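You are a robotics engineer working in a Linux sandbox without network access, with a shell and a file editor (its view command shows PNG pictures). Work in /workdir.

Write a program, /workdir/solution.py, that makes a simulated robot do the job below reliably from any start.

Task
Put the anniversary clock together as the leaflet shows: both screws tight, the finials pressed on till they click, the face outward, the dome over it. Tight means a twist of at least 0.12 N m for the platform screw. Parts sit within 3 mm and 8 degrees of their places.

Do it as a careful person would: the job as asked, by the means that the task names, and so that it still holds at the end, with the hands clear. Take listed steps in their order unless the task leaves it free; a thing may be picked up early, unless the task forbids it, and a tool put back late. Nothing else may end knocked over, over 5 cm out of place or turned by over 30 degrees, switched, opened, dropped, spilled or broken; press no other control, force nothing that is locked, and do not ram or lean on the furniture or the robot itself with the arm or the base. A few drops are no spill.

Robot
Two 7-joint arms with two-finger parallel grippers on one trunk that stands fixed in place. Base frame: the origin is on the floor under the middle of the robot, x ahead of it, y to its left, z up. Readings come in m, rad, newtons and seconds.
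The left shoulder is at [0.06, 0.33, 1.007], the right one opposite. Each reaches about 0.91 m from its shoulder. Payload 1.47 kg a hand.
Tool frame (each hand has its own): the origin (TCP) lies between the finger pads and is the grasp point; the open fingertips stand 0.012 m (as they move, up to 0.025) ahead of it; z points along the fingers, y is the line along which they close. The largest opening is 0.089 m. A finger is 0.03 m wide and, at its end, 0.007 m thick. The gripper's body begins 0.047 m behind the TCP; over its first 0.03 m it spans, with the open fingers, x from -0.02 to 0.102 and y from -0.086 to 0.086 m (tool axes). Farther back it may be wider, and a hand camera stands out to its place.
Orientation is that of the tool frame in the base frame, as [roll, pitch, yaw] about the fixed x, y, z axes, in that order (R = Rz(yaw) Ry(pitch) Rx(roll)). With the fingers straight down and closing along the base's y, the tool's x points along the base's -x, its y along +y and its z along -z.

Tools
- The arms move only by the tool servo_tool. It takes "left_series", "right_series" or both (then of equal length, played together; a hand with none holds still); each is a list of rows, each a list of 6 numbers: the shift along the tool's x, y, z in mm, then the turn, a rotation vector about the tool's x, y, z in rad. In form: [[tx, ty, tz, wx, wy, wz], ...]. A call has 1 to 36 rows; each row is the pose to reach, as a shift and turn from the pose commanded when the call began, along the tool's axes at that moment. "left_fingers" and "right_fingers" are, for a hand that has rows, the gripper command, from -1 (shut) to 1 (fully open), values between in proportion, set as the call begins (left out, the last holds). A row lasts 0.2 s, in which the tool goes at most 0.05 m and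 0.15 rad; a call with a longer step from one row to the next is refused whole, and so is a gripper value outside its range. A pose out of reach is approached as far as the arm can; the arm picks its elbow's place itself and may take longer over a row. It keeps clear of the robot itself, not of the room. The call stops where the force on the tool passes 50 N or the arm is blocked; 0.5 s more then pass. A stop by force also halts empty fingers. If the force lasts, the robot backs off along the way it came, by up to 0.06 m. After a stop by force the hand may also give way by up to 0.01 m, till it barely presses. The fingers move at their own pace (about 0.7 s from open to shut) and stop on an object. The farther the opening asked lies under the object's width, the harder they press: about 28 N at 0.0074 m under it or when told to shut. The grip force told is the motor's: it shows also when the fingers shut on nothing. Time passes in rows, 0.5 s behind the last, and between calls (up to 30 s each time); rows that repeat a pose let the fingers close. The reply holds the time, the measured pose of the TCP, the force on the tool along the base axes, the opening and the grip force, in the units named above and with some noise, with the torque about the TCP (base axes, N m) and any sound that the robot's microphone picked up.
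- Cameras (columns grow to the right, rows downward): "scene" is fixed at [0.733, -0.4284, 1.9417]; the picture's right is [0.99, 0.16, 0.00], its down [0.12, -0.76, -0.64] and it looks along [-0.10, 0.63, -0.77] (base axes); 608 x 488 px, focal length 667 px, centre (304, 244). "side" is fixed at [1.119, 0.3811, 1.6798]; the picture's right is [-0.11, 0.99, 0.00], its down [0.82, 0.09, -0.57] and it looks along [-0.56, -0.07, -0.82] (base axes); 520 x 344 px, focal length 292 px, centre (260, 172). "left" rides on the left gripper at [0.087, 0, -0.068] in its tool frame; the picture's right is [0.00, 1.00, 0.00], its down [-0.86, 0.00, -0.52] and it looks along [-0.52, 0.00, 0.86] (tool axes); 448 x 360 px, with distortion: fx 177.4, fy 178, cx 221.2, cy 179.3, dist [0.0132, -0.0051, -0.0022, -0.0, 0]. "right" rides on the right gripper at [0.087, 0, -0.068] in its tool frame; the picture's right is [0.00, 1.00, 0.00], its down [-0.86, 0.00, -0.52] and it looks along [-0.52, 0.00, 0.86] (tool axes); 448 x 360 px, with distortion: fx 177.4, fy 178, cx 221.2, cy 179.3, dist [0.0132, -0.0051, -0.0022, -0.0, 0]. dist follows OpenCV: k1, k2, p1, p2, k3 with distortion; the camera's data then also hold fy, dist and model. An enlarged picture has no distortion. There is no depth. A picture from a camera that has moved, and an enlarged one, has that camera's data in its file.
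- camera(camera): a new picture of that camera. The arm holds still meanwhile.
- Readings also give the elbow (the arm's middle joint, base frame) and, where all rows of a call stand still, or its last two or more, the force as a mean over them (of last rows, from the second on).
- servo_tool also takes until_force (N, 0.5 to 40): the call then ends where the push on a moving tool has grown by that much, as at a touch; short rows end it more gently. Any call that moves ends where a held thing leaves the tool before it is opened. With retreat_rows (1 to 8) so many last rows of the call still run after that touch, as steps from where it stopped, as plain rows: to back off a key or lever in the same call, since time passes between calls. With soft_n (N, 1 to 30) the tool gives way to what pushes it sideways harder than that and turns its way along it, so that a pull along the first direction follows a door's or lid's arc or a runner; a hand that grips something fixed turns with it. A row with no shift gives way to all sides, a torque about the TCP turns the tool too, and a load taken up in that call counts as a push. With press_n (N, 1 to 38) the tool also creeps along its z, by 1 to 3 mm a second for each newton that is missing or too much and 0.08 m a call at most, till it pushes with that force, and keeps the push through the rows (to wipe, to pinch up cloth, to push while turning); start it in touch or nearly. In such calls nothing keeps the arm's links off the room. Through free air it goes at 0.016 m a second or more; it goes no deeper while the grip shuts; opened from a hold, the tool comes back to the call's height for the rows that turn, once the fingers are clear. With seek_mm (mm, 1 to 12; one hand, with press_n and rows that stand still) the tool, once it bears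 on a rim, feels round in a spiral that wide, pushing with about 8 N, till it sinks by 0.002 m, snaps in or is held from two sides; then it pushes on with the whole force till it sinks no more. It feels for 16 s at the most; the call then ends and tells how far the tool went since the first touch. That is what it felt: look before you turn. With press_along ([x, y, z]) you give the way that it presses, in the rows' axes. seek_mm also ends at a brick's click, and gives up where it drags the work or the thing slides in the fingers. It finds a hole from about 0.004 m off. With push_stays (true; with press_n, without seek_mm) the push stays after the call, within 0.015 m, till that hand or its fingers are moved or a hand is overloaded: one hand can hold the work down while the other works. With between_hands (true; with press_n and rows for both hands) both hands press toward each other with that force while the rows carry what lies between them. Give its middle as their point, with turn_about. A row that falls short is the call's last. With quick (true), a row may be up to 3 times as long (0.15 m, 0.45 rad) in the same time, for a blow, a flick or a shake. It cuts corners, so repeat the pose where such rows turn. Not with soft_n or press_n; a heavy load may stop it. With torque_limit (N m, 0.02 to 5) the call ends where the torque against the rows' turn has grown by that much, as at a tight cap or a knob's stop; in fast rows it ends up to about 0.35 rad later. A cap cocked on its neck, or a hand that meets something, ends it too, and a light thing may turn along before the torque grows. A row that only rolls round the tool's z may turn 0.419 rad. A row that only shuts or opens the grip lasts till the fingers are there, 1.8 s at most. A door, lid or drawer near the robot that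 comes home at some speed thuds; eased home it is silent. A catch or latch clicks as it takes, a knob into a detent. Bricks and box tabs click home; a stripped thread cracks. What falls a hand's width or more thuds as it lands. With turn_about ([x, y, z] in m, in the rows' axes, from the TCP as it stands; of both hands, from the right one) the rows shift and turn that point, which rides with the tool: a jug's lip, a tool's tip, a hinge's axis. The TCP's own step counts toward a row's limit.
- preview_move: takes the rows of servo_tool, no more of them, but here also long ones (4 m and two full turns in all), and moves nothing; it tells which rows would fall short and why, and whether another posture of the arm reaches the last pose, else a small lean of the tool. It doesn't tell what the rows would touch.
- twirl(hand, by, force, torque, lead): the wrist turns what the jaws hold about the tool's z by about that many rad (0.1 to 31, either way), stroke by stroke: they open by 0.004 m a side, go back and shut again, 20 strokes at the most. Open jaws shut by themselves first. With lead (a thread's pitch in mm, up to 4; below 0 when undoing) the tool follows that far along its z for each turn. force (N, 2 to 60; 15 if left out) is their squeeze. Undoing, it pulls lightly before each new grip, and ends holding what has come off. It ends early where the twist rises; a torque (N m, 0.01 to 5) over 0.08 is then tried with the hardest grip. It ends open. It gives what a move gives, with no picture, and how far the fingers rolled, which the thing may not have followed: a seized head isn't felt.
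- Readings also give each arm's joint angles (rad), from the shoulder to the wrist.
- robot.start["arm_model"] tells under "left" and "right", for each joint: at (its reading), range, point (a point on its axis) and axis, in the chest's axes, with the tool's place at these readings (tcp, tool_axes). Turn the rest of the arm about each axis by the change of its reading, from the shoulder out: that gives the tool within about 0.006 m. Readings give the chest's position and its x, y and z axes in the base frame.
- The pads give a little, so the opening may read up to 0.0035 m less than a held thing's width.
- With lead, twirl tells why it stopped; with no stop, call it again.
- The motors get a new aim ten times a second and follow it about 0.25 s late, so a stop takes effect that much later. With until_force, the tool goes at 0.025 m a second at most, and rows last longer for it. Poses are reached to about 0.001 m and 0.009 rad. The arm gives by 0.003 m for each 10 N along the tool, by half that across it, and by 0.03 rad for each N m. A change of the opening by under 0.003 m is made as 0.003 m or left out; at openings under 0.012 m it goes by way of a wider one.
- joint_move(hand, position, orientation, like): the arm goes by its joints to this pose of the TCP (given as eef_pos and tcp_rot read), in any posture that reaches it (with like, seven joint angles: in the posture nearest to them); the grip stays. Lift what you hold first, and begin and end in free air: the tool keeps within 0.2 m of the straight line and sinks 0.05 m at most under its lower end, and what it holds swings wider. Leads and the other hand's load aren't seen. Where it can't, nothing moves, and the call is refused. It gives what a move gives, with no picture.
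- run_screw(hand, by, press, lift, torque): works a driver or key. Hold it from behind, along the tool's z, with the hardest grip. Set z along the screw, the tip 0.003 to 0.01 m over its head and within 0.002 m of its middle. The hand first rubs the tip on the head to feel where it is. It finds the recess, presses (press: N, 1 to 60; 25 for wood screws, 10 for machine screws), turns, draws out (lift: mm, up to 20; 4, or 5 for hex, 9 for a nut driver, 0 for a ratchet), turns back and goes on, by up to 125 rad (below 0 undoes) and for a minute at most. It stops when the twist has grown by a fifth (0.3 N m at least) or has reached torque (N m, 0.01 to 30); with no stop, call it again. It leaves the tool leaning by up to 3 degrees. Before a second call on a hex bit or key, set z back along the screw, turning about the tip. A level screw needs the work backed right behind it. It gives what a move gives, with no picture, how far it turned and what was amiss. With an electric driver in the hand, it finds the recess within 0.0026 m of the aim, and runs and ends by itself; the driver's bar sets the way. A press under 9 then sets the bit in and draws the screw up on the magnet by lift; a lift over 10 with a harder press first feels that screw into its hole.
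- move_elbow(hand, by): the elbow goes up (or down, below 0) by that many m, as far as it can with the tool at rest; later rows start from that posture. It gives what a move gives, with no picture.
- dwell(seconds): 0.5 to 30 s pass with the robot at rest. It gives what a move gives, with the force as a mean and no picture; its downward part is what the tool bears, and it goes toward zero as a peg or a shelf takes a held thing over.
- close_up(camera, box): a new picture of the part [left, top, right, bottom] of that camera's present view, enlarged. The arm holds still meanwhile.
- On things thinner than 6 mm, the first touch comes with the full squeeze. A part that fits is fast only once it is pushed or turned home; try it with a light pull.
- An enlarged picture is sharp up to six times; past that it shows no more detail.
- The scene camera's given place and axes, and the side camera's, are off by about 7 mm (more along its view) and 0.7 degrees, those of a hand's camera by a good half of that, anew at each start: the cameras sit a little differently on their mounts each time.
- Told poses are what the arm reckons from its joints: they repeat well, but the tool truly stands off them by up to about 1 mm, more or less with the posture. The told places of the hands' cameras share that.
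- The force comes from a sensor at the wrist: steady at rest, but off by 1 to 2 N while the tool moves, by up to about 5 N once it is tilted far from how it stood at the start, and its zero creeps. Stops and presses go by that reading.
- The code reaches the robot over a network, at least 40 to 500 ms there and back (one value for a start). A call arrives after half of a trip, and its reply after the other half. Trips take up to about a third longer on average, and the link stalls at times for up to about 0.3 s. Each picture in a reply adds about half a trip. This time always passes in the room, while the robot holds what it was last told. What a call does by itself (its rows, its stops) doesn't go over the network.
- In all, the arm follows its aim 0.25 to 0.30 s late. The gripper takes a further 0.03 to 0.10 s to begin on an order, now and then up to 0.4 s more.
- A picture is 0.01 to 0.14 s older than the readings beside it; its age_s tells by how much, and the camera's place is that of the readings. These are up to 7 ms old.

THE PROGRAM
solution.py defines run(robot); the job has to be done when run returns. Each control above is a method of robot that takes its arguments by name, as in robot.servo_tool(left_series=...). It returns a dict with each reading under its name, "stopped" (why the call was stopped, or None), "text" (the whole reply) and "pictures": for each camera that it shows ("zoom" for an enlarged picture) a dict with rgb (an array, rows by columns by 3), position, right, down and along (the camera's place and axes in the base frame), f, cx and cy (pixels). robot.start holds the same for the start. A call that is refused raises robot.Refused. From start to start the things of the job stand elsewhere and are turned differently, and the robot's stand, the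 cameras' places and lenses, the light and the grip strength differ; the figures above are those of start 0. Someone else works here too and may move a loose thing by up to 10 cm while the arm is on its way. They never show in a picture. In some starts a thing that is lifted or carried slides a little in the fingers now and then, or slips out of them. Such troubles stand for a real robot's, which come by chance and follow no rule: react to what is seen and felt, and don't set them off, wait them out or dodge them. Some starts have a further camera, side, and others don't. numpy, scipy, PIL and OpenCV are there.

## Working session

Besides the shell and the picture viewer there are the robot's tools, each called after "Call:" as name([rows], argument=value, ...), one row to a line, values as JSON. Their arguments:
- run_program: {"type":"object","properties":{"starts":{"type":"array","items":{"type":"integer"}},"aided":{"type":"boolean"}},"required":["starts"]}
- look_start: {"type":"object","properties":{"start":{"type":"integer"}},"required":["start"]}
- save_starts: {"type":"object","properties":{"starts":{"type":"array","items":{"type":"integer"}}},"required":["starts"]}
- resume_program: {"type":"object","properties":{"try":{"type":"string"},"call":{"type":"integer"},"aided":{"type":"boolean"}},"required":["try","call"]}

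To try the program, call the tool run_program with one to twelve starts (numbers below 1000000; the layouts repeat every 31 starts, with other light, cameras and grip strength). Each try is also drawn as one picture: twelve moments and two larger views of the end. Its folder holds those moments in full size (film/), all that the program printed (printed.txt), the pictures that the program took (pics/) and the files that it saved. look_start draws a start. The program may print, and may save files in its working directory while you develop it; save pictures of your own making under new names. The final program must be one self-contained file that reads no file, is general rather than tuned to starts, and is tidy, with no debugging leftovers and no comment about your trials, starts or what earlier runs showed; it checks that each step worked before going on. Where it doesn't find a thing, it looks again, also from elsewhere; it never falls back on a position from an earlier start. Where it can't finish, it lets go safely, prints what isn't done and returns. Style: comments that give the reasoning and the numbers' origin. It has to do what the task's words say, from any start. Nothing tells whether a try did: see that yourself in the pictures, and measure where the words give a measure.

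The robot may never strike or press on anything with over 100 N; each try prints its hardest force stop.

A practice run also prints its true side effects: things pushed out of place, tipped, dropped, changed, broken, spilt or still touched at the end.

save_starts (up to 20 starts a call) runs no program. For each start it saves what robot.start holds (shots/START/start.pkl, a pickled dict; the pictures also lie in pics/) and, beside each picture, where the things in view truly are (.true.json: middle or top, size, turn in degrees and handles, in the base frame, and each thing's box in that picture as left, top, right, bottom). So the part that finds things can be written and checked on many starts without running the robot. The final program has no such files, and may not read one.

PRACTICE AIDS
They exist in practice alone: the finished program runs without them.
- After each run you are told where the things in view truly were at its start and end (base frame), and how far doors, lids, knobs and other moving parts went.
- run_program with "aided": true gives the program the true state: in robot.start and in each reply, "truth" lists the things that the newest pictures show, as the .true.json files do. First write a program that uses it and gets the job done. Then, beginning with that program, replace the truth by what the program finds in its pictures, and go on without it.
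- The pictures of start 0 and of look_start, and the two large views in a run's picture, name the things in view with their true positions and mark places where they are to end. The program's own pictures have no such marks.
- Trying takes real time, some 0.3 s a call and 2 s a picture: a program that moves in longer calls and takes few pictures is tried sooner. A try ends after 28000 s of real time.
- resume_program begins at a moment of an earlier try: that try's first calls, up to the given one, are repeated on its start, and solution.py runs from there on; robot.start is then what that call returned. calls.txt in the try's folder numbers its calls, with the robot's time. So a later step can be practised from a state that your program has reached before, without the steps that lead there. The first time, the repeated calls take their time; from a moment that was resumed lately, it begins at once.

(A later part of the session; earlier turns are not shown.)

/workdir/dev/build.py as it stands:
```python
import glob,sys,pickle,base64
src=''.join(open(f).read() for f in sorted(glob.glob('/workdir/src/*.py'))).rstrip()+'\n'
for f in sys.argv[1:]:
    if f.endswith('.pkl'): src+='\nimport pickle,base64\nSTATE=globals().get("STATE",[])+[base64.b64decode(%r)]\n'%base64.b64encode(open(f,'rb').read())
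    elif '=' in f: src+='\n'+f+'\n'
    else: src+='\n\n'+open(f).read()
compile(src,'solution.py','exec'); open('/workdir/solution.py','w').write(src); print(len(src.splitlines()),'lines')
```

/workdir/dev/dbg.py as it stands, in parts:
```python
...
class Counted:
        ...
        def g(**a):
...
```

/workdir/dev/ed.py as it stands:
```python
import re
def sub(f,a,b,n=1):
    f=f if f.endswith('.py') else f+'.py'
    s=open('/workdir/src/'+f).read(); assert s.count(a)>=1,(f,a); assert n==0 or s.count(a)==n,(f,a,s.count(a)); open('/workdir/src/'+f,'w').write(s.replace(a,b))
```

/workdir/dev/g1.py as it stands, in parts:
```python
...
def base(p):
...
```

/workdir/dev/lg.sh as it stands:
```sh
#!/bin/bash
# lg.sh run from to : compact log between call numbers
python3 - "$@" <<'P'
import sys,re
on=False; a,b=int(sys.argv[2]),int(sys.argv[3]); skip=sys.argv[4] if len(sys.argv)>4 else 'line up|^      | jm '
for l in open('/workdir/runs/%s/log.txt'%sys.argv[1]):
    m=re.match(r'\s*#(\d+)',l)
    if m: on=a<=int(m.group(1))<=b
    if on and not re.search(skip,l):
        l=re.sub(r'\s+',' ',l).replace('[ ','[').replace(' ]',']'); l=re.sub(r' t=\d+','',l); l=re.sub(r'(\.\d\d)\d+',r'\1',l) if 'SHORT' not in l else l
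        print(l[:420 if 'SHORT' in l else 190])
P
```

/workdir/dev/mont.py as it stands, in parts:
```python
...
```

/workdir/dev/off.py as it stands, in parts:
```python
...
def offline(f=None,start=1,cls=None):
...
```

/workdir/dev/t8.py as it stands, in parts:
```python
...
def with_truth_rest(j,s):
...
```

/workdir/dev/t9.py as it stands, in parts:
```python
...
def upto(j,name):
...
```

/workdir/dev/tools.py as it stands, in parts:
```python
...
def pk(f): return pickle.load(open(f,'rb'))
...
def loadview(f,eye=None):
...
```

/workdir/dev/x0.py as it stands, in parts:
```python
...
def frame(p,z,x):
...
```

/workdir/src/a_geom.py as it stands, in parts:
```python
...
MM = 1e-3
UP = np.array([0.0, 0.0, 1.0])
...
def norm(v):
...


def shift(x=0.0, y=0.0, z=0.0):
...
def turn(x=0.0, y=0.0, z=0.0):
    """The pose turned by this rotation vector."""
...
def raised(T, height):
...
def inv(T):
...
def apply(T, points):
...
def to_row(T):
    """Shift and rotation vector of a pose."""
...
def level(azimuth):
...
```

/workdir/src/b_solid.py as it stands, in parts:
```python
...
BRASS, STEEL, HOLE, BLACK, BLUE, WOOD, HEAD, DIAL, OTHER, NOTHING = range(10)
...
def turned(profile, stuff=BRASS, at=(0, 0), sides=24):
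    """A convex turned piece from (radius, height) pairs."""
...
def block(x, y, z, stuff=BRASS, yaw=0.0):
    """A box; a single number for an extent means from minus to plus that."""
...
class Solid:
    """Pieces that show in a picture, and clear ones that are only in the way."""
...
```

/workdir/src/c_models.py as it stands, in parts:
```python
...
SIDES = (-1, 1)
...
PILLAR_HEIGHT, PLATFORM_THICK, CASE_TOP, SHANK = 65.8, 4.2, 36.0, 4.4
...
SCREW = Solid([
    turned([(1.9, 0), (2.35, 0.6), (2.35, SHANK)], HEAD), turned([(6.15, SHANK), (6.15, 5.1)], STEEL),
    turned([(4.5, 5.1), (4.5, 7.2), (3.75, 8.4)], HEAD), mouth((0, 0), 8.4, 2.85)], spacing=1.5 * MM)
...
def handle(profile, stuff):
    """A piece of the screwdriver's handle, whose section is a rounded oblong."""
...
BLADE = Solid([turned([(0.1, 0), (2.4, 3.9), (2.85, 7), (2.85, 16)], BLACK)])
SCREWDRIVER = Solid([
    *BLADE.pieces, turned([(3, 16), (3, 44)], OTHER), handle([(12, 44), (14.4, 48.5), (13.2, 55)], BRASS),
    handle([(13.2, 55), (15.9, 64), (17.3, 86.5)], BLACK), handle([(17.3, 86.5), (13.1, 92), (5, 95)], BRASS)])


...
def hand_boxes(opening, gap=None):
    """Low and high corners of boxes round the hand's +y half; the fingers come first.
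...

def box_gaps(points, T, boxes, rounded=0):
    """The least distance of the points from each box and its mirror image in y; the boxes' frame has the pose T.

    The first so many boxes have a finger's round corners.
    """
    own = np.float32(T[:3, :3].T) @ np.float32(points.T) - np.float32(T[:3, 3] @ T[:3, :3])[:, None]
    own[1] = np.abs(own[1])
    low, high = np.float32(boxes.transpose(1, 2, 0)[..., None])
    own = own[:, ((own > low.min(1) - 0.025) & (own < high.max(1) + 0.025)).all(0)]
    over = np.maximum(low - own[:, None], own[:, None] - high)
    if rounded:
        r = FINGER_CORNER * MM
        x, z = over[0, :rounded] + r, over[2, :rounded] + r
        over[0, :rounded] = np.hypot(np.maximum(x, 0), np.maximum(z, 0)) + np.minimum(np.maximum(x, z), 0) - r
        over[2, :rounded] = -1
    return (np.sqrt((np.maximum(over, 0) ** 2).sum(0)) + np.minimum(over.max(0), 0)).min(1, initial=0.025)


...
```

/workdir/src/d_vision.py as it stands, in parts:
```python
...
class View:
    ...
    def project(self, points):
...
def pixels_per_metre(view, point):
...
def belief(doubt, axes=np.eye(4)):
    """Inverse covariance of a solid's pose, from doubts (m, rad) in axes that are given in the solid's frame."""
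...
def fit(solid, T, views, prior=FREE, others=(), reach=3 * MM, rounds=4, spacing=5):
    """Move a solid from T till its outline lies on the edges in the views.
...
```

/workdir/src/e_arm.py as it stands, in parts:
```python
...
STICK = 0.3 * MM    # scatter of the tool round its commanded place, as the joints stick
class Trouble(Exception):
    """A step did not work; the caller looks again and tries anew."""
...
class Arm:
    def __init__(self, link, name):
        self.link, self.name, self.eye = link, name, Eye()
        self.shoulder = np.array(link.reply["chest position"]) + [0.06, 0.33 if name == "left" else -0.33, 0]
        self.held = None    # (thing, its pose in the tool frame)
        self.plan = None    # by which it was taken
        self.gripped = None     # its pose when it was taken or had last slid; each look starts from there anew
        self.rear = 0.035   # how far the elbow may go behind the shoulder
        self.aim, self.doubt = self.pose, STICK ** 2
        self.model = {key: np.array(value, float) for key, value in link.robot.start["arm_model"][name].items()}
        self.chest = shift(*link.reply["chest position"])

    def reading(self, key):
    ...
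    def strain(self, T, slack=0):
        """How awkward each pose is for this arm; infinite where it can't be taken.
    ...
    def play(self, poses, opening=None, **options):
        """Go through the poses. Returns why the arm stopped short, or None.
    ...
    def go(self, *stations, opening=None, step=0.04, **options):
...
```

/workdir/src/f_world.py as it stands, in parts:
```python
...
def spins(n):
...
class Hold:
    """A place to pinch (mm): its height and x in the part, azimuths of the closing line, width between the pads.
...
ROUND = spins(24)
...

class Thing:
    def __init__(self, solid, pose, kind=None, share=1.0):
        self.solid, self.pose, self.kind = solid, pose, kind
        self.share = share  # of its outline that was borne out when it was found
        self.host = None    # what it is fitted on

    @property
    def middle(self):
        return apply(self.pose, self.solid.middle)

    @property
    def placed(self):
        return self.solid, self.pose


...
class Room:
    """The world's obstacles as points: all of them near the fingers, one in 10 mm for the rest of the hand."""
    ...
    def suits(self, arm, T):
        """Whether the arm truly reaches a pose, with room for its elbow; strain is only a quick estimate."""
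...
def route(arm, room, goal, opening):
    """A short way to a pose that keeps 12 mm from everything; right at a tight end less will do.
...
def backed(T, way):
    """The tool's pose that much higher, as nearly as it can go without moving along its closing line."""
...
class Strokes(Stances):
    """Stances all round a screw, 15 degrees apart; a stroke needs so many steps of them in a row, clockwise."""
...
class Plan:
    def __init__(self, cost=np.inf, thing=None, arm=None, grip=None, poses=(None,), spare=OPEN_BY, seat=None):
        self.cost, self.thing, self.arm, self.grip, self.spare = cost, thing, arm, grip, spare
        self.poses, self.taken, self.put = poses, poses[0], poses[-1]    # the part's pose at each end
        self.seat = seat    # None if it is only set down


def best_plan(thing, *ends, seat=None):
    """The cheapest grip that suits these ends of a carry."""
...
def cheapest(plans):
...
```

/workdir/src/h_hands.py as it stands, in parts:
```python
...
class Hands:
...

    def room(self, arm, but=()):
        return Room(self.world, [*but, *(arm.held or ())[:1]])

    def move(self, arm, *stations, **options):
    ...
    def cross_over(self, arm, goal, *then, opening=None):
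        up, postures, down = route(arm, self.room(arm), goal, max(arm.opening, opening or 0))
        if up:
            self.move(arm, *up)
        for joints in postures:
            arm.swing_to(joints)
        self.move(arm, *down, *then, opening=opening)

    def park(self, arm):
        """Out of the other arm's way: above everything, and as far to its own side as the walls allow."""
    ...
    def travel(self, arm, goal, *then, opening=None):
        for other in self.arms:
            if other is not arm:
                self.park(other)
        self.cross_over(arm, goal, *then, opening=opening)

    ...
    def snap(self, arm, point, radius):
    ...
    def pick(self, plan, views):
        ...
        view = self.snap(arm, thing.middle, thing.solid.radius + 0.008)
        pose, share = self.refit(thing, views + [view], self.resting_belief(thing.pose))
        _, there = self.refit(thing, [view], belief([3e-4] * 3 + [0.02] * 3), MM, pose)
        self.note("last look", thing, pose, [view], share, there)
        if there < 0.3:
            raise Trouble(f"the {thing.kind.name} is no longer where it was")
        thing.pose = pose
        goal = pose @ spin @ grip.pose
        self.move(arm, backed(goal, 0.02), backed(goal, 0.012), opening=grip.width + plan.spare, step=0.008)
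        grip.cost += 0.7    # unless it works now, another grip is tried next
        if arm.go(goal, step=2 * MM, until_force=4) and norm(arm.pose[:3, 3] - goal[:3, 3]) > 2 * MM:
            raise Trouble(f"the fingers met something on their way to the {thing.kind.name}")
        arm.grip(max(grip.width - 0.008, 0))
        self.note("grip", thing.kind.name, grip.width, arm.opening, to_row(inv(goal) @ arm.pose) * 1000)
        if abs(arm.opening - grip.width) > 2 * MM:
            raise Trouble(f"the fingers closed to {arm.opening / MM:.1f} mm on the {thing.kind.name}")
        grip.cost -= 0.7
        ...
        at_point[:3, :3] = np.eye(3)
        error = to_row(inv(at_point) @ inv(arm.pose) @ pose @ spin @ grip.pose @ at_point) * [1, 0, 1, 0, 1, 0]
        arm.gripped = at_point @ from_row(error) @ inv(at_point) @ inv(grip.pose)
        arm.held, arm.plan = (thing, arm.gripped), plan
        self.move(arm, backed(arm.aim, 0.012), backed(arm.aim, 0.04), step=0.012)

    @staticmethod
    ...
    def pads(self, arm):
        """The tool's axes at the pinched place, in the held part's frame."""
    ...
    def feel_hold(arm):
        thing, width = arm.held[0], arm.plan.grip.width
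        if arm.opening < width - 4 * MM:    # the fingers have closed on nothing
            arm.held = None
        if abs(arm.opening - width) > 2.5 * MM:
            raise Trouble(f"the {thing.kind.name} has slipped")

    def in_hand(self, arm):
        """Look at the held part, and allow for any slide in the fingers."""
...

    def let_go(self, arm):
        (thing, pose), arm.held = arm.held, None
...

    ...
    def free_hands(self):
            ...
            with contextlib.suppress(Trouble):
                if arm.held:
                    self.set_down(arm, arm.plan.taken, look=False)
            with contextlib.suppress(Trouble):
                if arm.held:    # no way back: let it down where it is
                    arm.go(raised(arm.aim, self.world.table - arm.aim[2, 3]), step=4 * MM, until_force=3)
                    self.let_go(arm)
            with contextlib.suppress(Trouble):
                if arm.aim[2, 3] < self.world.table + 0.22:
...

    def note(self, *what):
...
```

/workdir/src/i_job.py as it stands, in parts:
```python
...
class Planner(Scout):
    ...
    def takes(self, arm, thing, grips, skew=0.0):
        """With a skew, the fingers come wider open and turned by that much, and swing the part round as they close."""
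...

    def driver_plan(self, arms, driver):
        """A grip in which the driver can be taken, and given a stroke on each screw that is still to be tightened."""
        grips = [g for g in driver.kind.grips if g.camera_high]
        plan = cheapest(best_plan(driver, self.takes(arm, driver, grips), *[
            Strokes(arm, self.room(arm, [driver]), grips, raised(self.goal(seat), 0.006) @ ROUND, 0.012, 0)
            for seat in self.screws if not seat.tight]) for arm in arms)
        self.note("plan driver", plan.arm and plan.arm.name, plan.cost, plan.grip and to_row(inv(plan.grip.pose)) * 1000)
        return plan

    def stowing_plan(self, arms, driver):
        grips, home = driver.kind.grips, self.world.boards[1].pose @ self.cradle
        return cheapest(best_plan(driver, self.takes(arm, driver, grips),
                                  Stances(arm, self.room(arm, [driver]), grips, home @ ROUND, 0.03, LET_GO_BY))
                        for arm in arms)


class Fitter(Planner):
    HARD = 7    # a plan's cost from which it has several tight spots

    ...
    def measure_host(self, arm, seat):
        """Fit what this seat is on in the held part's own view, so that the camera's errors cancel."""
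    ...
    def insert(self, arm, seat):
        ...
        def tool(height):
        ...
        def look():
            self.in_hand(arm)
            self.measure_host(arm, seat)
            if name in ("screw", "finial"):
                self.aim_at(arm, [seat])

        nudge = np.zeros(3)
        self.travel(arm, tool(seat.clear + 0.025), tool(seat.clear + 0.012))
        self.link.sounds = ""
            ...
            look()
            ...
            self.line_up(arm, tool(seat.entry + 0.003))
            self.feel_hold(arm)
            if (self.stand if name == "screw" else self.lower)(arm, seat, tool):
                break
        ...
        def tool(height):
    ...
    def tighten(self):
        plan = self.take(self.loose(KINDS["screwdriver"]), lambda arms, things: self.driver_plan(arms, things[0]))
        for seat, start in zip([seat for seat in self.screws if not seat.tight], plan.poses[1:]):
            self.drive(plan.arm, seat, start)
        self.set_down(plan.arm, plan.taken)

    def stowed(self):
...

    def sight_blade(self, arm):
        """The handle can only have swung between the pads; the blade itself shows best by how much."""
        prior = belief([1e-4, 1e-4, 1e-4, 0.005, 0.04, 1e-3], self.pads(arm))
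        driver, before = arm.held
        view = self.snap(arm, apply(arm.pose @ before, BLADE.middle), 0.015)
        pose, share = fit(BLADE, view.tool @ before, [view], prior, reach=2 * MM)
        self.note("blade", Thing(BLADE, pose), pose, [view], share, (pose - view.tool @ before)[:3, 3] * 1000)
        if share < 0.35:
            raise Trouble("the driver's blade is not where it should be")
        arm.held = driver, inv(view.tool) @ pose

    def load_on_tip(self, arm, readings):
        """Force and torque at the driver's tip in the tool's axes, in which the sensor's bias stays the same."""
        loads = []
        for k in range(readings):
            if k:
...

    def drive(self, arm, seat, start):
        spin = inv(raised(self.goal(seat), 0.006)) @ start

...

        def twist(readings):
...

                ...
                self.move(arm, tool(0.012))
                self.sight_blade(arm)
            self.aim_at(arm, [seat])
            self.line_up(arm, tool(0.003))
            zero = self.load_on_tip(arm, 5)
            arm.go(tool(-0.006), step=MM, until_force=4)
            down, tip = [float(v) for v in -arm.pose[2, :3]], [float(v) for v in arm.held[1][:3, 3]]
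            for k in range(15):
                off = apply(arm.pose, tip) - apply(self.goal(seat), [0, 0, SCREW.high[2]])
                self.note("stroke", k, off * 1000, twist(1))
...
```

View /tmp/a.png

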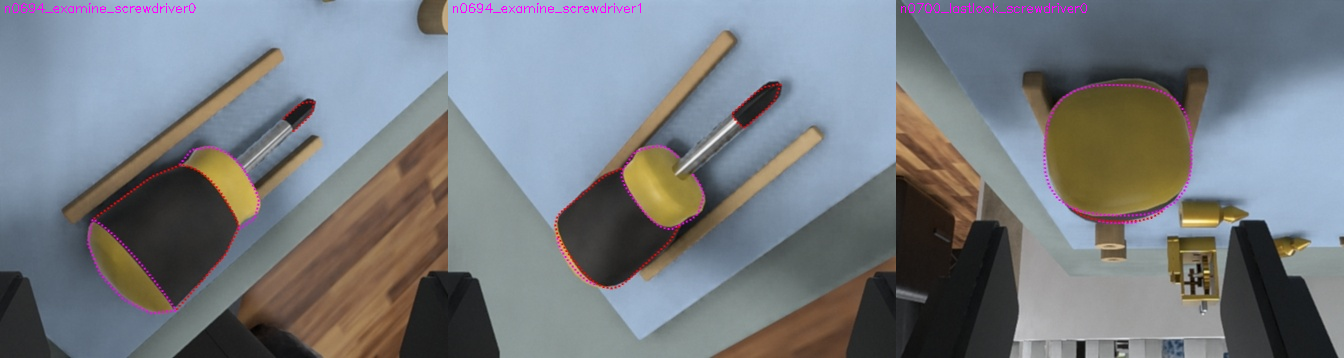

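```bash
cd /workdir; cat > /tmp/e.py <<'P'
exec(open('/workdir/dev/ed.py').read())
sub('c_models','''SCREWDRIVER = Solid([
    *BLADE.pieces, turned([(3, 16), (3, 44)], OTHER), handle([(12, 44), (14.4, 48.5), (13.2, 55)], BRASS),
    handle([(13.2, 55), (15.9, 64), (17.3, 86.5)], BLACK), handle([(17.3, 86.5), (13.1, 92), (5, 95)], BRASS)])
''','''HANDLE = Solid([
    turned([(3, 16), (3, 44)], OTHER), handle([(12, 44), (14.4, 48.5), (13.2, 55)], BRASS),
    handle([(13.2, 55), (15.9, 64), (17.3, 86.5)], BLACK), handle([(17.3, 86.5), (13.1, 92), (5, 95)], BRASS)])
SCREWDRIVER = Solid(BLADE.pieces + HANDLE.pieces)
''')
sub('c_models','''def box_gaps(points''','''HAND = Solid([block(*(box.T * [[1], [s], [1]] / MM)) for box in hand_boxes(0.05, 0) for s in SIDES], spacing=8 * MM)


def box_gaps(points''')
sub('f_world','''class Thing:
''','''# The screwdriver turns best held from behind, but lies too low to be taken so. One hand takes it by the neck,
# with its camera toward the tip, and leaves the other one the rest of the handle. A lean of 10 degrees adds reach.
BY_NECK = [g for g in Hold(44, (90,), 28.8, (6, 3), (75, 83, 90), offsets=(0,)).grips(SCREWDRIVER) if g.pose[2, 0] < 0]
FROM_BEHIND = list(Hold(80, (90,), 34.6, (13,), (0, 10), offsets=(0,)).grips(SCREWDRIVER))


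class Thing:
''')
sub('f_world','''        self.seat = seat    # None if it is only set down
''','''        self.seat = seat    # None if it is only set down
        self.passes_to = None   # the other hand's plan, if that one gets the part from this one
''')
sub('e_arm','''        self.gripped = None     # its pose when it was taken or had last slid; each look starts from there anew
''','''        self.gripped = None     # its pose when it was taken or had last slid; each look starts from there anew
        self.width = 0.0    # as read when it was taken
        self.parked = False
''')
sub('e_arm','''        self.aim, self.doubt = self.pose, STICK ** 2
        if self.held and''','''        self.aim, self.doubt, self.parked = self.pose, STICK ** 2, False
        if self.held and''')
sub('h_hands','''    def room(self, arm, but=()):
        return Room(self.world, [*but, *(arm.held or ())[:1]])
''','''    def room(self, arm, but=(), extra=()):
        return Room(self.world, [*but, *(arm.held or ())[:1]], extra)

    def other(self, arm):
        return self.arms[arm is self.arms[0]]
''')
sub('h_hands','''        up, postures, down = route(arm, self.room(arm), goal, max(arm.opening, opening or 0))
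''','''        other = self.other(arm)
        beside = [(HAND, other.pose), (other.held[0].solid, other.pose @ other.held[1])] if other.held else []
        up, postures, down = route(arm, self.room(arm, extra=beside), goal, max(arm.opening, opening or 0))
''')
sub('e_arm','''        self.parked = False
''','')
sub('e_arm','self.aim, self.doubt, self.parked = self.pose, STICK ** 2, False','self.aim, self.doubt = self.pose, STICK ** 2')
sub('h_hands','''        for other in self.arms:
            if other is not arm:
                self.park(other)
''','''        self.park(self.other(arm))
''')
sub('h_hands','''        self.move(arm, backed(goal, 0.02), backed(goal, 0.012), opening=grip.width + plan.spare, step=0.008)
        grip.cost += 0.7''','''        self.move(arm, backed(goal, 0.02), backed(goal, 0.012), opening=grip.width + plan.spare, step=0.008)
        self.grasp(plan, pose @ spin)
        self.move(arm, backed(arm.aim, 0.012), backed(arm.aim, 0.04), step=0.012)

    def grasp(self, plan, pose):
        """The last stretch to a part that has this pose, and the grip."""
        arm, grip, thing, goal = plan.arm, plan.grip, plan.thing, pose @ plan.grip.pose
        grip.cost += 0.7''')
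sub('h_hands','''        if abs(arm.opening - grip.width) > 2 * MM:
            raise Trouble(f"the fingers closed''','''        if abs(arm.opening - grip.width) > (4.5 if thing.solid is SCREWDRIVER else 2) * MM:    # its handle isn't round
            raise Trouble(f"the fingers closed''')
sub('h_hands','inv(arm.pose) @ pose @ spin @ grip.pose @ at_point)','inv(arm.pose) @ goal @ at_point)')
sub('h_hands','''        arm.held, arm.plan = (thing, arm.gripped), plan
        self.move(arm, backed(arm.aim, 0.012), backed(arm.aim, 0.04), step=0.012)
''','''        arm.held, arm.plan, arm.width = (thing, arm.gripped), plan, arm.opening

    def meeting(self, giver, plan):
        """A pose of the screwdriver between the shoulders that suits both hands, and its spin in the taking one."""
        taker, room, options = plan.arm, self.room(giver), []
        for ahead, aside, height in itertools.product((0.56, 0.5, 0.44), (0, 0.08, -0.08), (0.26, 0.32, 0.38)):
            place = np.array([ahead, aside, self.world.table + height])
            poses = np.concatenate([frame(place, np.sin(tilt) * level(s * bearing) + np.cos(tilt) * UP, UP) @ ROUND
                                    for tilt in (0.6, 0.8, 1.0) for bearing in (1.6, 2.0) for s in SIDES])
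            for spin in spins(4):    # the handle has four flats
                hands = (giver, poses @ inv(giver.held[1])), (taker, poses @ spin @ plan.grip.pose)
                cost = sum(np.maximum(arm.strain(T), arm.strain(T @ shift(z=-0.08))) + T[:, 2, 2]
                           + np.where(T[:, 1, 2] * arm.shoulder[1] < -0.12, 0, np.inf) for arm, T in hands)
                options += [(c + 3 * (height - ahead), T, spin) for c, T in zip(cost, poses) if np.isfinite(c)]
        for _, pose, spin in sorted(options, key=lambda option: option[0]):
            if all(room.free(arm, T, 0.05) > 0.015 and room.suits(arm, T)
                   for arm, at in ((giver, pose @ inv(giver.held[1])), (taker, pose @ spin @ plan.grip.pose))
                   for T in (at, at @ shift(z=-0.08))):
                return pose, spin
        raise Trouble("no place where the hands can meet")

    def hand_over(self, giver):
        plan = giver.plan.passes_to
        taker, (pose, spin) = plan.arm, self.meeting(giver, plan)
        self.travel(giver, pose @ inv(giver.held[1]))
        self.sight_blade(giver)
        pose = giver.pose @ giver.held[1] @ spin
        self.cross_over(taker, *[pose @ plan.grip.pose @ shift(z=-back) for back in (0.08, 0.035)], opening=plan.grip.width + 0.016)
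        try:
            self.grasp(plan, pose)
            plan.passes_to = giver.plan
        finally:    # one hand keeps it, whatever happens
            free = giver if taker.held else taker
            free.held = None
            free.grip(free.opening + 0.016)
            self.move(free, free.aim @ shift(z=-0.08), step=0.015)
        return taker

    def put_back(self, arm, look=True):
        if arm.plan.grip in FROM_BEHIND:
            arm = self.hand_over(arm)
        self.set_down(arm, arm.plan.taken, look)
''')
sub('h_hands','''        thing, width = arm.held[0], arm.plan.grip.width
        if arm.opening < width - 4 * MM:    # the fingers have closed on nothing
            arm.held = None
        if abs(arm.opening - width) > 2.5 * MM:
''','''        thing = arm.held[0]
        if arm.opening < max(arm.plan.grip.width - 7 * MM, MM):    # the fingers have closed on nothing
            arm.held = None
        if abs(arm.opening - arm.width) > (4 if thing.solid is SCREWDRIVER else 2.5) * MM or not arm.held:
''')
sub('h_hands','''        self.feel_hold(arm)
        thing, pose, pads''','''        if arm.held[0].solid is SCREWDRIVER:
            return self.sight_blade(arm)
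        self.feel_hold(arm)
        thing, pose, pads''')
sub('h_hands','''    def let_go(self, arm):''','''    def sight_blade(self, arm):
        """The screwdriver may have swung between the pads; its blade shows best by how much."""
        self.feel_hold(arm)
        (driver, before), pads = arm.held, self.pads(arm)
        view = self.snap(arm, apply(arm.pose @ before, BLADE.middle), 0.018)
        prior, held = belief([1e-4, 1e-4, 1e-4, 0.02, 0.04, 0.02], pads), view.tool @ before
        guesses = [held @ pads @ turn(x, y) @ inv(pads) for x in (0, 0.03, -0.03) for y in (0, 0.05, -0.05)]
        pose, share = max((fit(BLADE, T, [view], prior, [(HANDLE, T)], 2 * MM) for T in guesses),
                          key=lambda fitted: fitted[1] - 15 * norm((fitted[0] - held)[:3, 3]))
        self.note("blade", Thing(BLADE, pose), pose, [view], share, (pose - held)[:3, 3] * 1000)
        if share < 0.35:
            raise Trouble("the driver's blade is not where it should be")
        arm.held = driver, inv(view.tool) @ pose

    def let_go(self, arm):''')
sub('h_hands','''                if arm.held:
                    self.set_down(arm, arm.plan.taken, look=False)
''','''                if arm.held:
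                    self.feel_hold(arm)
            with contextlib.suppress(Trouble):
                if arm.held:
                    self.put_back(arm, look=False)
        for arm in self.arms:
''')
s=open('/workdir/src/i_job.py').read()
a=s.index('    def sight_blade'); b=s.index('    def load_on_tip'); s=s[:a]+s[b:]
a=s.index('    def driver_plan'); b=s.index('    def stowing_plan')
s=s[:a]+'''    def driver_plan(self, arms, driver):
        """How to take the driver and give it a stroke on each screw that is still to be tightened; with one hand if it can."""
        def strokes(arm, grips):
            return [Strokes(arm, self.room(arm, [driver]), grips, raised(self.goal(seat), 0.006) @ ROUND, 0.012, 0)
                    for seat in self.screws if not seat.tight]

        # With the camera on the handle's side, the handle would hide the blade.
        grips, plans = [g for g in driver.kind.grips if g.camera_high and g.pose[2, 0] < 0], []
        for arm in arms:
            passing = best_plan(driver, self.takes(arm, driver, BY_NECK))
            passing.passes_to = best_plan(driver, *strokes(self.other(arm), FROM_BEHIND))
            passing.cost += passing.passes_to.cost + 1
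            plans += [passing, best_plan(driver, self.takes(arm, driver, grips), *strokes(arm, grips))]
        plan = cheapest([Plan()] + plans)
        self.note("plan driver", plan.arm and plan.arm.name, plan.cost, plan.passes_to and plan.passes_to.cost, plan.grip and to_row(inv(plan.grip.pose)) * 1000)
        return plan

'''+s[b:]
open('/workdir/src/i_job.py','w').write(s)
sub('i_job','''        for seat, start in zip([seat for seat in self.screws if not seat.tight], plan.poses[1:]):
            self.drive(plan.arm, seat, start)
        self.set_down(plan.arm, plan.taken)
''','''        arm, loose = self.hand_over(plan.arm) if plan.passes_to else plan.arm, [seat for seat in self.screws if not seat.tight]
        for seat, start in zip(loose, arm.plan.poses[-len(loose):]):
            self.drive(arm, seat, start)
        self.put_back(arm)
''')
sub('i_job','''        self.in_hand(arm)
        self.measure_host(arm, seat)
        for _ in range(6):
            for _ in range(2):
                self.move(arm, tool(0.012))
                self.sight_blade(arm)
''','''        self.sight_blade(arm)
        self.measure_host(arm, seat)
        self.feel_length(arm, seat, tool)
        for _ in range(6):
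            for _ in range(2):
                self.move(arm, tool(0.012))
                self.sight_blade(arm)
''')
sub('i_job','''    def drive(self, arm, seat, start):''','''    def feel_length(self, arm, seat, tool):
        """One camera doesn't tell how far the tip stands out; a touch on the platform beside the screw does."""
        beside = shift(*0.35 * (self.base.pose - self.goal(seat))[:2, 3]) @ tool((SHANK * MM - SCREW.high[2]))
        self.move(arm, raised(beside, 0.016), raised(beside, 0.007), step=0.008)
        unloaded = arm.reading("force")[2]
        if not arm.go(raised(beside, -0.007), step=MM, until_force=2):
            raise Trouble("the driver's tip does not meet the platform")
        arm.play([arm.aim] * 6, press_n=max(unloaded + 3, 1), press_along=[float(v) for v in -arm.pose[2, :3]])
        longer = (arm.pose - beside)[2, 3]
        self.note("length", longer * 1000, arm.reading("force"), unloaded)
        arm.held = arm.held[0], arm.held[1] @ shift(z=-longer)
        self.move(arm, raised(arm.aim, 0.016), step=0.006)

    def drive(self, arm, seat, start):''')
P
python /tmp/e.py; python dev/build.py; export OMP_NUM_THREADS=1 OPENBLAS_NUM_THREADS=1; cat > dev/t10.py <<'P'
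exec(open('/workdir/dev/t9.py').read().split("if __name__=='__main__':\n  G")[0])
class Q(P):
    def sight_blade(j,arm): pass
    def grasp(j,plan,pose):
        plan.arm.go(pose@plan.grip.pose); plan.arm.grip(plan.grip.width); plan.arm.held=plan.thing,inv(plan.grip.pose); plan.arm.plan=plan
        print(' meet',(pose[:3,3]*1000).round(),pose[:3,2].round(1),[round(float(a.twist(a.pose)),1) for a in j.arms],end='')
    def pick(j,plan,views): super().pick(plan,views); plan.arm.plan=plan
    def set_down(j,arm,pose,look=True): super().set_down(arm,pose)
    def drive(j,arm,seat,start): print(' lean %.0f'%(np.degrees(np.arcsin(arm.plan.grip.pose[2,0]))),end=''); super().drive(arm,seat,start)
for s in map(int,sys.argv[1:]):
    j=offline('/workdir/dev/states/%d.pkl'%s,s,Q); with_truth_rest(j,s); upto(j,'movement'); t0=time.time(); print(s,end=':')
    try: j.tighten()
    except Trouble as t: print('**',t,end='')
    print(' %.0fs'%(time.time()-t0),flush=True)
P
(python dev/t10.py 0 1 2 5 6 8 > /tmp/o1 2>&1 &  python dev/t10.py 9 11 12 13 15 16 > /tmp/o2 2>&1; wait); cat /tmp/o1 /tmp/o2
```

```text
2661 lines
0: lean -35 drv l3.0 lean -35 5s
1: dome l3.0(t0>0 h0 [643. 601.]) meet [ 560.   -0. 1000.] [-0.   0.7  0.7] [-0.2, 1.9] lean -0 drv l2.8 lean -0 meet [ 560.   -0. 1000.] [-0.   0.7  0.7] [-0.2, 1.9] 4s
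2: meet [ 560.   -0. 1000.] [-0.   0.7  0.7] [-0.2, 1.9] lean -0 drv l2.9 lean -0 meet [ 560.   -0. 1000.] [-0.   0.7  0.7] [-0.2, 1.9] 3s
5: dome l3.2(t0>0 h0 [610. 607.]) meet [ 560.   80. 1000.] [-0.   0.7  0.7] [-0.1, 2.0] lean 10 drv l3.7 lean 10 meet [ 560.   80. 1000.] [-0.   0.7  0.7] [-0.1, 2.0] 13s
6: dome r3.1(t0>0 h0 [ 614. -449.]) meet [ 560.   80. 1000.] [-0.   0.7  0.7] [-0.1, 2.0] lean 10 drv l3.5 lean 10 meet [ 560.   80. 1000.] [-0.   0.7  0.7] [-0.1, 2.0] 8s
8: dome r3.1(t0>0 h0 [783.  -8.]) meet [560.  -0. 999.] [-0.   0.7  0.7] [-0.2, 1.9] lean -0 drv l3.2 lean -0 meet [560.  -0. 999.] [-0.   0.7  0.7] [-0.2, 1.9] 11s
9: meet [ 560.   80. 1000.] [-0.   0.7  0.7] [-0.1, 2.0] lean 10 drv l3.6 lean 10 meet [ 560.   80. 1000.] [-0.   0.7  0.7] [-0.1, 2.0] 4s
11: dome l2.8(t0>0 h0 [758. 590.]) meet [ 560.   -0. 1000.] [-0.   0.7  0.7] [-0.2, 1.9] lean -0 drv l2.9 lean -0 meet [ 560.   -0. 1000.] [-0.   0.7  0.7] [-0.2, 1.9] 7s
12: meet [ 560.   80. 1000.] [-0.   0.7  0.7] [-0.1, 2.0] lean 10 drv l3.4 lean 10 meet [ 560.   80. 1000.] [-0.   0.7  0.7] [-0.1, 2.0] 3s
13: lean -45 drv l3.3 lean -45 2s
15: meet [ 560.   -0. 1000.] [-0.   0.7  0.7] [-0.2, 1.9] lean -0 drv l2.8 lean -0 meet [ 560.   -0. 1000.] [-0.   0.7  0.7] [-0.2, 1.9] 3s
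16: dome l3.1(t0>0 h0 [624. 602.]) meet [ 560.   80. 1000.] [-0.   0.7  0.7] [-0.1, 2.0] lean 10 drv l3.8 lean 10 meet [ 560.   80. 1000.] [-0.   0.7  0.7] [-0.1, 2.0] 9s
```

```bash
cd /workdir; python dev/build.py dev/dbg.py runs/049_start4/s0684_tightenthescrews.pkl runs/049_start16/s0795_tightenthescrews.pkl KEEP=1 MAXT=2
```

```text
2763 lines
```

Call:
resume_program(try="049_start4", call=684)

```text
start 4: the program ran to its end; ended at 1561 s after 476 calls; force stops 0; side effects: none; picture: runs/052_start4/film.png
truly, at the start (base frame, m): clock base middle [0.669, 0.175, 0.788], turned 78.0 degrees; pendulum middle [0.657, 0.439, 0.778], turned 103.0 degrees; pendulum weight middle [0.569, 0.639, 0.748], turned -36.0 degrees; pendulum weight middle [0.554, 0.465, 0.756], turned 30.0 degrees; pendulum weight middle [0.598, 0.596, 0.756], turned -27.0 degrees; pendulum weight middle [0.541, 0.43, 0.748], turned 111.0 degrees; pillar middle [0.66, 0.58, 0.781], turned -90.0 degrees; pillar middle [0.66, 0.52, 0.781], turned -90.0 degrees; platform middle [0.77, 0.559, 0.764], turned -81.0 degrees; clock movement middle [0.597, -0.233, 0.769], turned -84.0 degrees; clock face middle [0.765, 0.415, 0.776], turned -90.0 degrees; clear dome middle [0.77, -0.112, 0.845], turned -82.0 degrees; platform screw middle [0.671, -0.247, 0.752], turned -120.0 degrees; finial middle [0.596, -0.128, 0.754], turned -3.0 degrees; finial middle [0.653, -0.209, 0.754], turned 55.0 degrees; stubby screwdriver middle [0.555, -0.055, 0.764], turned -89.0 degrees
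truly, at the end (base frame, m): clock base middle [0.669, 0.175, 0.788], turned 78.0 degrees; pendulum middle [0.668, 0.175, 0.797], turned 171.0 degrees; pendulum weight middle [0.687, 0.188, 0.784], turned -118.0 degrees; pendulum weight middle [0.655, 0.194, 0.784], turned -72.0 degrees; pendulum weight middle [0.681, 0.157, 0.784], turned -47.0 degrees; pendulum weight middle [0.65, 0.162, 0.784], turned 102.0 degrees; pillar middle [0.66, 0.134, 0.798], turned -133.0 degrees; pillar middle [0.677, 0.216, 0.798], turned -116.0 degrees; platform middle [0.669, 0.175, 0.837], turned 79.0 degrees; clock movement middle [0.597, -0.233, 0.769], turned -84.0 degrees; clock face middle [0.765, 0.415, 0.776], turned -90.0 degrees; clear dome middle [0.77, -0.112, 0.845], turned -82.0 degrees; platform screw middle [0.677, 0.216, 0.836], turned -32.0 degrees; finial middle [0.596, -0.129, 0.754], turned -91.0 degrees; finial middle [0.653, -0.21, 0.754], turned -32.0 degrees; stubby screwdriver middle [0.555, -0.05, 0.764], turned -88.0 degrees
While trying to tighten the screws: the screw does not get tight.
While trying to tighten the screws: the screw does not get tight.
Not done: tighten the screws; fit the movement (1 to go); fit the finial (2 to go); fit the face (1 to go); fit the dome (1 to go).
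calls 1160 t 1561 real 1021
```

```bash
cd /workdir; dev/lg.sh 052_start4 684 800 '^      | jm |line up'
```

```text
#684 step tighten the screws 
#684 plan driver right 3.07 0.16 [43.67 0. 27.1 -0. -1692.97 -0.] 
#695 examine screwdriver [554.6 -54.6 761.2] tilt 82.5 0.74 
#695 plan driver right 2.84 0.16 [43.67 0. 27.1 -0. -1692.97 -0.] 
#700 last look screwdriver [554.7 -54.6 761.2] tilt 82.6 0.72 0.65 
#703 grip screwdriver 0.02 0.03 [-0.43 -0.51 -0.32 0.5 4.51 -0.93] 
#707 blade bit [559. 5.5 1005.7] tilt 46.7 0.63 [-0.51 -0.42 0.41] 
#711 grip screwdriver 0.03 0.03 [0.27 0.08 -0.76 1.48 0.95 3.] 
#719 blade bit [660.1 137. 859.7] tilt 1.3 0.79 [0.24 1.26 0.01] 
#721 host base [667.9 176.2 787.7] tilt 0.1 0.82 [-0.36 0.75 0.03 0.04 -0. -0.] 
#724 length 0.51 [-0.8 1.1 2.9] -0.5 
#728 blade bit [658.4 135. 858.4] tilt 1.2 0.58 [-1.05 -0.59 -0.03] 
#731 blade bit [659.7 135.2 857.4] tilt 0.2 0.53 [0.09 0.03 -0.11] 
#733 mark bit [659.3 134.5 835.3] tilt 0.1 0.72 [-0.25 -0.49 0.] 
#742 stroke 0 [0.27 -0.3 -1.9] -0.00 
#743 stroke 1 [2.19 0.12 -2.2] -0.00 
#744 stroke 2 [2.7 -0.01 -2.3] -0.00 
#744 stroked False -0.00 
#748 blade bit [658.1 134.7 859.3] tilt 0.8 0.58 [-1.29 -0.57 -0.] 
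#751 blade bit [660.5 135.5 858.6] tilt 0.3 0.69 [0.52 0.37 -0.13] 
#753 mark bit [659.6 134.7 835.3] tilt 0.1 0.76 [0.35 0.18 0.] 
#759 stroke 0 [0.27 -0.09 -2.35] 0.0 
#760 stroke 1 [1.48 0.09 -2.35] -0.00 
#761 stroke 2 [2.23 0.15 -2.44] 0.00 
#762 stroke 3 [2.32 -0.23 -2.44] -0.00 
#763 stroke 4 [2.76 -0.41 -2.54] 0.00 
#763 stroked False 0.00 
#767 blade bit [658. 133.9 859.] tilt 2.0 0.59 [-2.1 -1.29 0.03] 
#770 blade bit [660.1 135.3 859.] tilt 0.1 0.52 [0.01 -0.01 -0.1] 
#772 mark bit [659.6 134.5 835.3] tilt 0.1 0.86 [-0.04 -0.21 0.] 
#781 stroke 0 [-0.31 -0.59 -2.66] 0.00 
#782 stroke 1 [1.1 -0.17 -2.66] 0.00 
#783 stroke 2 [1.84 0.24 -2.96] 0.00 
#784 stroke 3 [2.37 0.09 -3.06] 0.00 
#785 stroke 4 [2.4 -0.59 -3.06] 0.00 
#786 stroke 5 [2.24 -0.81 -3.06] 0.01 
#787 stroke 6 [2.21 -1.02 -3.06] -0.00 
#788 stroke 7 [2.38 -1.28 -3.06] 0.00 
#788 stroked False 0.00 
#792 blade bit [658. 133.3 859.7] tilt 1.7 0.6 [-1.89 -1.25 0.] 
#795 blade bit [659.7 135.1 859.] tilt 0.2 0.52 [0.22 0.19 -0.12] 
#797 mark bit [659.4 134.6 835.3] tilt 0.1 0.81 [-0.13 0.12 0.] 
```

```bash
cd /workdir; dev/lg.sh 052_start4 797 1160 '^      | jm |line up|mark|host' | cut -c1-90 | awk '/stroke /{printf "%s ", $4 $5 "," $6 "|" $7; next} {print}' | cut -c1-400; python dev/mont.py 4 0.8 runs/052_start4/n07{07,19,31,33,48,53,92,97}_*.jpg
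```

```text
[-0.14-0.48,-3.1]|-0.00 [0.89-0.04,-3.]|-0.00 [1.64-0.08,-3.19]|-0.00 [2.520.18,-3.29]|-0.01 #807 stroked False -0.01 
#811 blade bit [659.9 134.9 859.] tilt 0.8 0.57 [0.77 0.5 0.] 
#814 blade bit [660.1 135.4 859.4] tilt 0.6 0.52 [0.67 0.47 -0.] 
[0.140.37,-1.21]|0.00 [0.850.1,-1.31]|0.00 [1.96-0.33,-1.52]|0.02 [2.6-1.06,-1.51]|0.01 #826 stroked False 0.01 
#830 blade bit [655.4 131.8 859.6] tilt 4.5 0.63 [-4.81 -3.4 0.18] 
#834 blade bit [659.5 135.3 859.2] tilt 0.2 0.68 [0.1 0.42 -0.04] 
[-0.43-0.57,-3.26]|-0.00 [0.41-0.1,-3.36]|-0.00 [1.37-0.06,-3.75]|-0.01 [1.87-0.08,-3.85]|-0.01 [1.87-0.14,-3.85]|-0.01 [1.74-0.37,-3.85]|-0.00 [2.21-0.55,-3.85]|-0.00 [2.25-0.77,-3.85]|-0.00 [2.4-1.02,-3.84]|0.00 #850 stroked False 0.00 
TROUBLE the screw does not get tight ['work', 'tighten', 'drive'] 
#856 blade bit [558.5 85.1 1005.7] tilt 45.9 0.56 [-1.87 -0.43 0.38] 
#860 grip screwdriver 0.02 0.02 [0.09 -0.53 0.18 4.56 -0.3 3.84] 
#868 set down True [0.14 0.03 -0.45] 
#872 step tighten the screws 
#953 survey table 0.73 
#966 base turn bit [667.6 176.2 804.6] tilt 0.0 0.75 [0.23 -0.33 -0.03 -1.41 -0.34 4.97] 
#966 plan driver right 3.06 0.16 [43.67 0. 27.1 -0. -1692.97 -0.] 
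#976 examine screwdriver [554.9 -51.9 761.2] tilt 82.5 0.75 
#976 plan driver right 2.81 0.16 [43.67 0. 27.1 -0. -1692.97 -0.] 
#981 last look screwdriver [555. -52. 761.4] tilt 82.7 0.71 0.65 
#984 grip screwdriver 0.02 0.03 [-0.32 -0.98 -0.43 -3.79 -0.2 1.16] 
#989 blade bit [559.8 5.8 1006.1] tilt 46.4 0.63 [-0.22 -0.24 0.24] 
#993 grip screwdriver 0.03 0.03 [-0.05 -0.25 -0.19 1.38 0.97 -3.18] 
#1001 blade bit [659.7 135.3 858.7] tilt 0.1 0.72 [-0.3 0.51 -0.] 
#1006 length 0.35 [-1. 1.4 2.5] -0.5 
#1010 blade bit [660.6 135.4 858.] tilt 0.5 0.62 [-0.04 -0.25 -0.04] 
#1013 blade bit [660.8 135.3 858.5] tilt 0.2 0.76 [0.18 0.34 0.] 
[0.22-0.05,-1.68]|-0.00 [1.960.79,-1.88]|-0.00 [2.160.6,-1.98]|-0.01 [2.090.37,-1.98]|-0.00 [2.410.12,-2.38]|-0.00 [2.44-0.17,-2.38]|0.00 [2.72-0.43,-2.18]|-0.01 #1030 stroked False -0.01 
#1034 blade bit [659.8 134.1 858.8] tilt 0.6 0.60 [-0.41 -0.49 -0.04] 
#1037 blade bit [660.2 135.3 859.4] tilt 0.2 0.71 [-0.05 0.19 0.] 
[-0.1-0.31,-2.02]|-0.00 [1.480.23,-2.32]|-0.00 [2.210.34,-2.42]|-0.01 [2.220.06,-2.42]|-0.01 [2.19-0.14,-2.52]|-0.01 [2.37-0.48,-2.62]|-0.00 [2.38-0.78,-2.62]|0.00 #1055 stroked False 0.00 
#1059 blade bit [658.4 134.3 859.8] tilt 1.3 0.64 [-1.44 -0.75 0.01] 
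#1062 blade bit [660.8 135.5 859.2] tilt 0.6 0.68 [0.92 0.59 -0.] 
[0.780.33,-2.34]|0.00 [2.490.48,-2.53]|-0.00 #1075 stroked False -0.00 
#1079 blade bit [661.1 135.2 859.1] tilt 0.4 0.59 [0.41 0.6 -0.] 
#1082 blade bit [658.4 133. 859.4] tilt 2.6 0.52 [-2.43 -1.83 0.07] 
[-0.22-0.55,-2.54]|0.00 [1.19-0.07,-2.83]|0.00 [1.980.18,-2.84]|-0.00 [2.26-0.07,-2.83]|-0.01 [2.41-0.11,-2.93]|-0.00 [2.29-0.49,-2.93]|-0.00 [1.81-1.02,-3.13]|-0.00 [2.43-1.33,-3.13]|-0.00 #1097 stroked False -0.00 
#1101 blade bit [659.1 134. 859.1] tilt 1.3 0.60 [-1.38 -0.79 -0.02] 
#1104 blade bit [660.4 134.5 859.1] tilt 0.6 0.72 [0.78 0.69 -0.] 
[0.1-0.17,-2.78]|-0.01 [1.570.17,-3.08]|-0.01 [2.480.4,-3.28]|-0.01 #1114 stroked False -0.01 
#1118 blade bit [660.5 135.7 859.3] tilt 0.2 0.61 [0.34 0.54 -0.] 
#1121 blade bit [658.1 133.7 859.4] tilt 2.2 0.57 [-2.21 -1.7 0.05] 
[-0.51-0.56,-3.17]|0.00 [1.780.,-3.17]|-0.00 [2.17-0.21,-3.46]|-0.01 [2.33-0.44,-3.56]|-0.00 [2.42-0.69,-3.66]|-0.00 #1133 stroked False -0.00 
TROUBLE the screw does not get tight ['work', 'tighten', 'drive'] 
#1139 blade bit [560.1 6. 1004.8] tilt 45.7 0.42 [-0.4 0.03 -0.09] 
#1143 grip screwdriver 0.02 0.02 [0.31 -0.12 -0.29 4.61 -1.88 0.52] 
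#1151 set down True [0.45 0. -0.81] 
```

View /tmp/a.png

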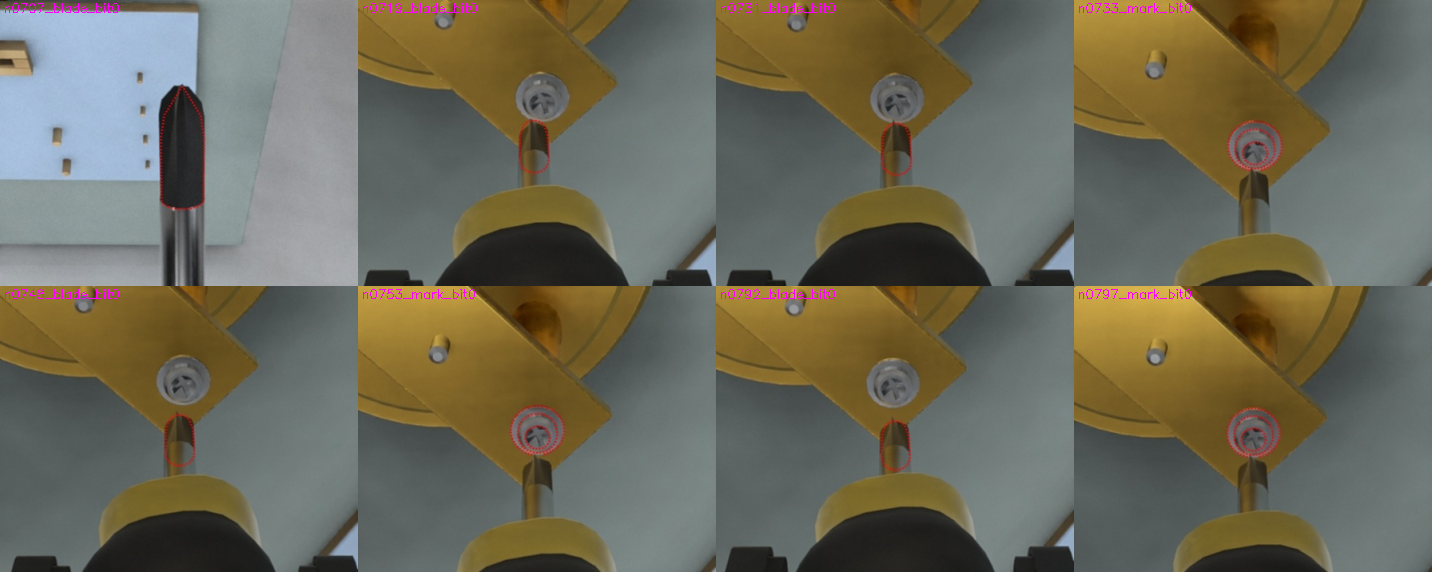

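```bash
cd /workdir; cat dev/tools.py | head -40; python - <<'P'
import pickle,cv2,numpy as np,glob
exec(open('/workdir/dev/off.py').read())
out=[]
for n in ('0707','0989','0719','0748','0830','1001','1082','0856'):
    f=glob.glob('runs/052_start4/n%s_blade*.pkl'%n)[0]; d=pk(f); v=loadview(f); 
    v.eye.offset=d['off']; c=v.project(apply(d['T'],[0,0,.006])); s=pixels_per_metre(v,d['T'][:3,3])*MM
    h=int(9*s); im=cv2.getRectSubPix(d['rgb'],(2*h,2*h),tuple(c)); im=cv2.resize(im,(360,360),interpolation=cv2.INTER_CUBIC)
    im=(255*(im/255.)**.6).astype(np.uint8); out.append(im[:,:,::-1]); print(n,s)
cv2.imwrite('/tmp/a.png',np.vstack([np.hstack(out[:4]),np.hstack(out[4:])]))
P
```

```text
import glob,pickle,sys,os,time
def load(names=None):
    for f in sorted(glob.glob('/workdir/src/*.py')):
        if names is None or os.path.basename(f)[0] in names: exec(compile(open(f).read(),f,'exec'),globals())
def overlay(view,items,sc=1,others=()):
    im=cv2.resize(view.rgb[:,:,::-1].copy(),None,fx=sc,fy=sc,interpolation=cv2.INTER_CUBIC)
    for solid,T in items:
        pl,n,wi,wo=outline(view,solid,T,others,3)
        for p,w in zip(view.project(apply(T,pl)),wi):
            cv2.circle(im,(int(round(((p[0]+.5)*sc-.5)*16)),int(round(((p[1]+.5)*sc-.5)*16))),8,[(255,0,255),(0,0,255),(0,255,0),(0,255,255),(0,0,255),(255,255,255)][w%6],-1,cv2.LINE_AA,4)
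    return im
def montage(ims,n,f='/tmp/a.png',sc=1):
    h=max(i.shape[0] for i in ims); w=max(i.shape[1] for i in ims)
    ims=[np.pad(i,((0,h-i.shape[0]),(0,w-i.shape[1]),(0,0))) for i in ims]
    while len(ims)%n: ims.append(np.zeros_like(ims[0]))
    m=np.vstack([np.hstack(ims[i:i+n]) for i in range(0,len(ims),n)])
    cv2.imwrite(f,m if sc==1 else cv2.resize(m,None,fx=sc,fy=sc,interpolation=cv2.INTER_AREA))
def pk(f): return pickle.load(open(f,'rb'))
def joint(models,params,groups,eyes,free,iters=6,reach0=12,fixed_eyes=False,verbose=True):
    """groups: list of [modelname, T, views, doubt, others]; fits poses, eye offsets and the free geometry params together."""
    guess=[g[1] for g in groups]; p0=dict(params)
    for it in range(iters):
        reach=int(max(3,reach0*0.6**it)); ng=len(groups); N=6*ng+6*len(eyes)+len(free)
        H=np.zeros((N,N)); gv=np.zeros(N); res=[]
        base={n:models[n](params) for n in {g[0] for g in groups}}
        pert={n:[models[n]({**params,k:params[k]+0.1}) for k in free] for n in base}
        for gi,(name,T,views,doubt,others) in enumerate(groups):
            s=slice(6*gi,6*gi+6); H[s,s]+=np.diag(1/doubt**2); gv[s]-=to_row(inv(guess[gi])@T)/doubt**2
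            for v in views:
                b=outline(v,base[name],T,others,4)
                if len(b[0])<4: continue
                off,w,J,Jc=edge_equations(v,T,b,reach)
                A=np.zeros((len(off),N)); A[:,s]=J
                if not fixed_eyes: e=eyes.index(v.eye); A[:,6*ng+6*e:6*ng+6*e+6]=Jc
                C=inv(v.pose)@T
                own=np.argmin([np.abs(p.distance(b[0]))+(p.stuff!=b[2])*1. for p in base[name].pieces],0)
                sup=lambda S:np.array([(v.pixels(apply(C,p.points))@b[1].T).max(0) for p in S.pieces])[own,np.arange(len(own))]
                s0=sup(base[name])
                for k in range(len(free)): A[:,N-len(free)+k]=(sup(pert[name][k])-s0)/0.1
                res.append(off[w>.3]); w=w/(1+(off/(0.3*reach))**2)/(0.5*reach)
0707 9.74251833696184
0989 9.731775090734098
0719 5.865180734187646
0748 5.805713850122082
0830 5.681703745333729
1001 5.872194900212736
1082 5.8071811446207375
0856 5.661118016170064
```

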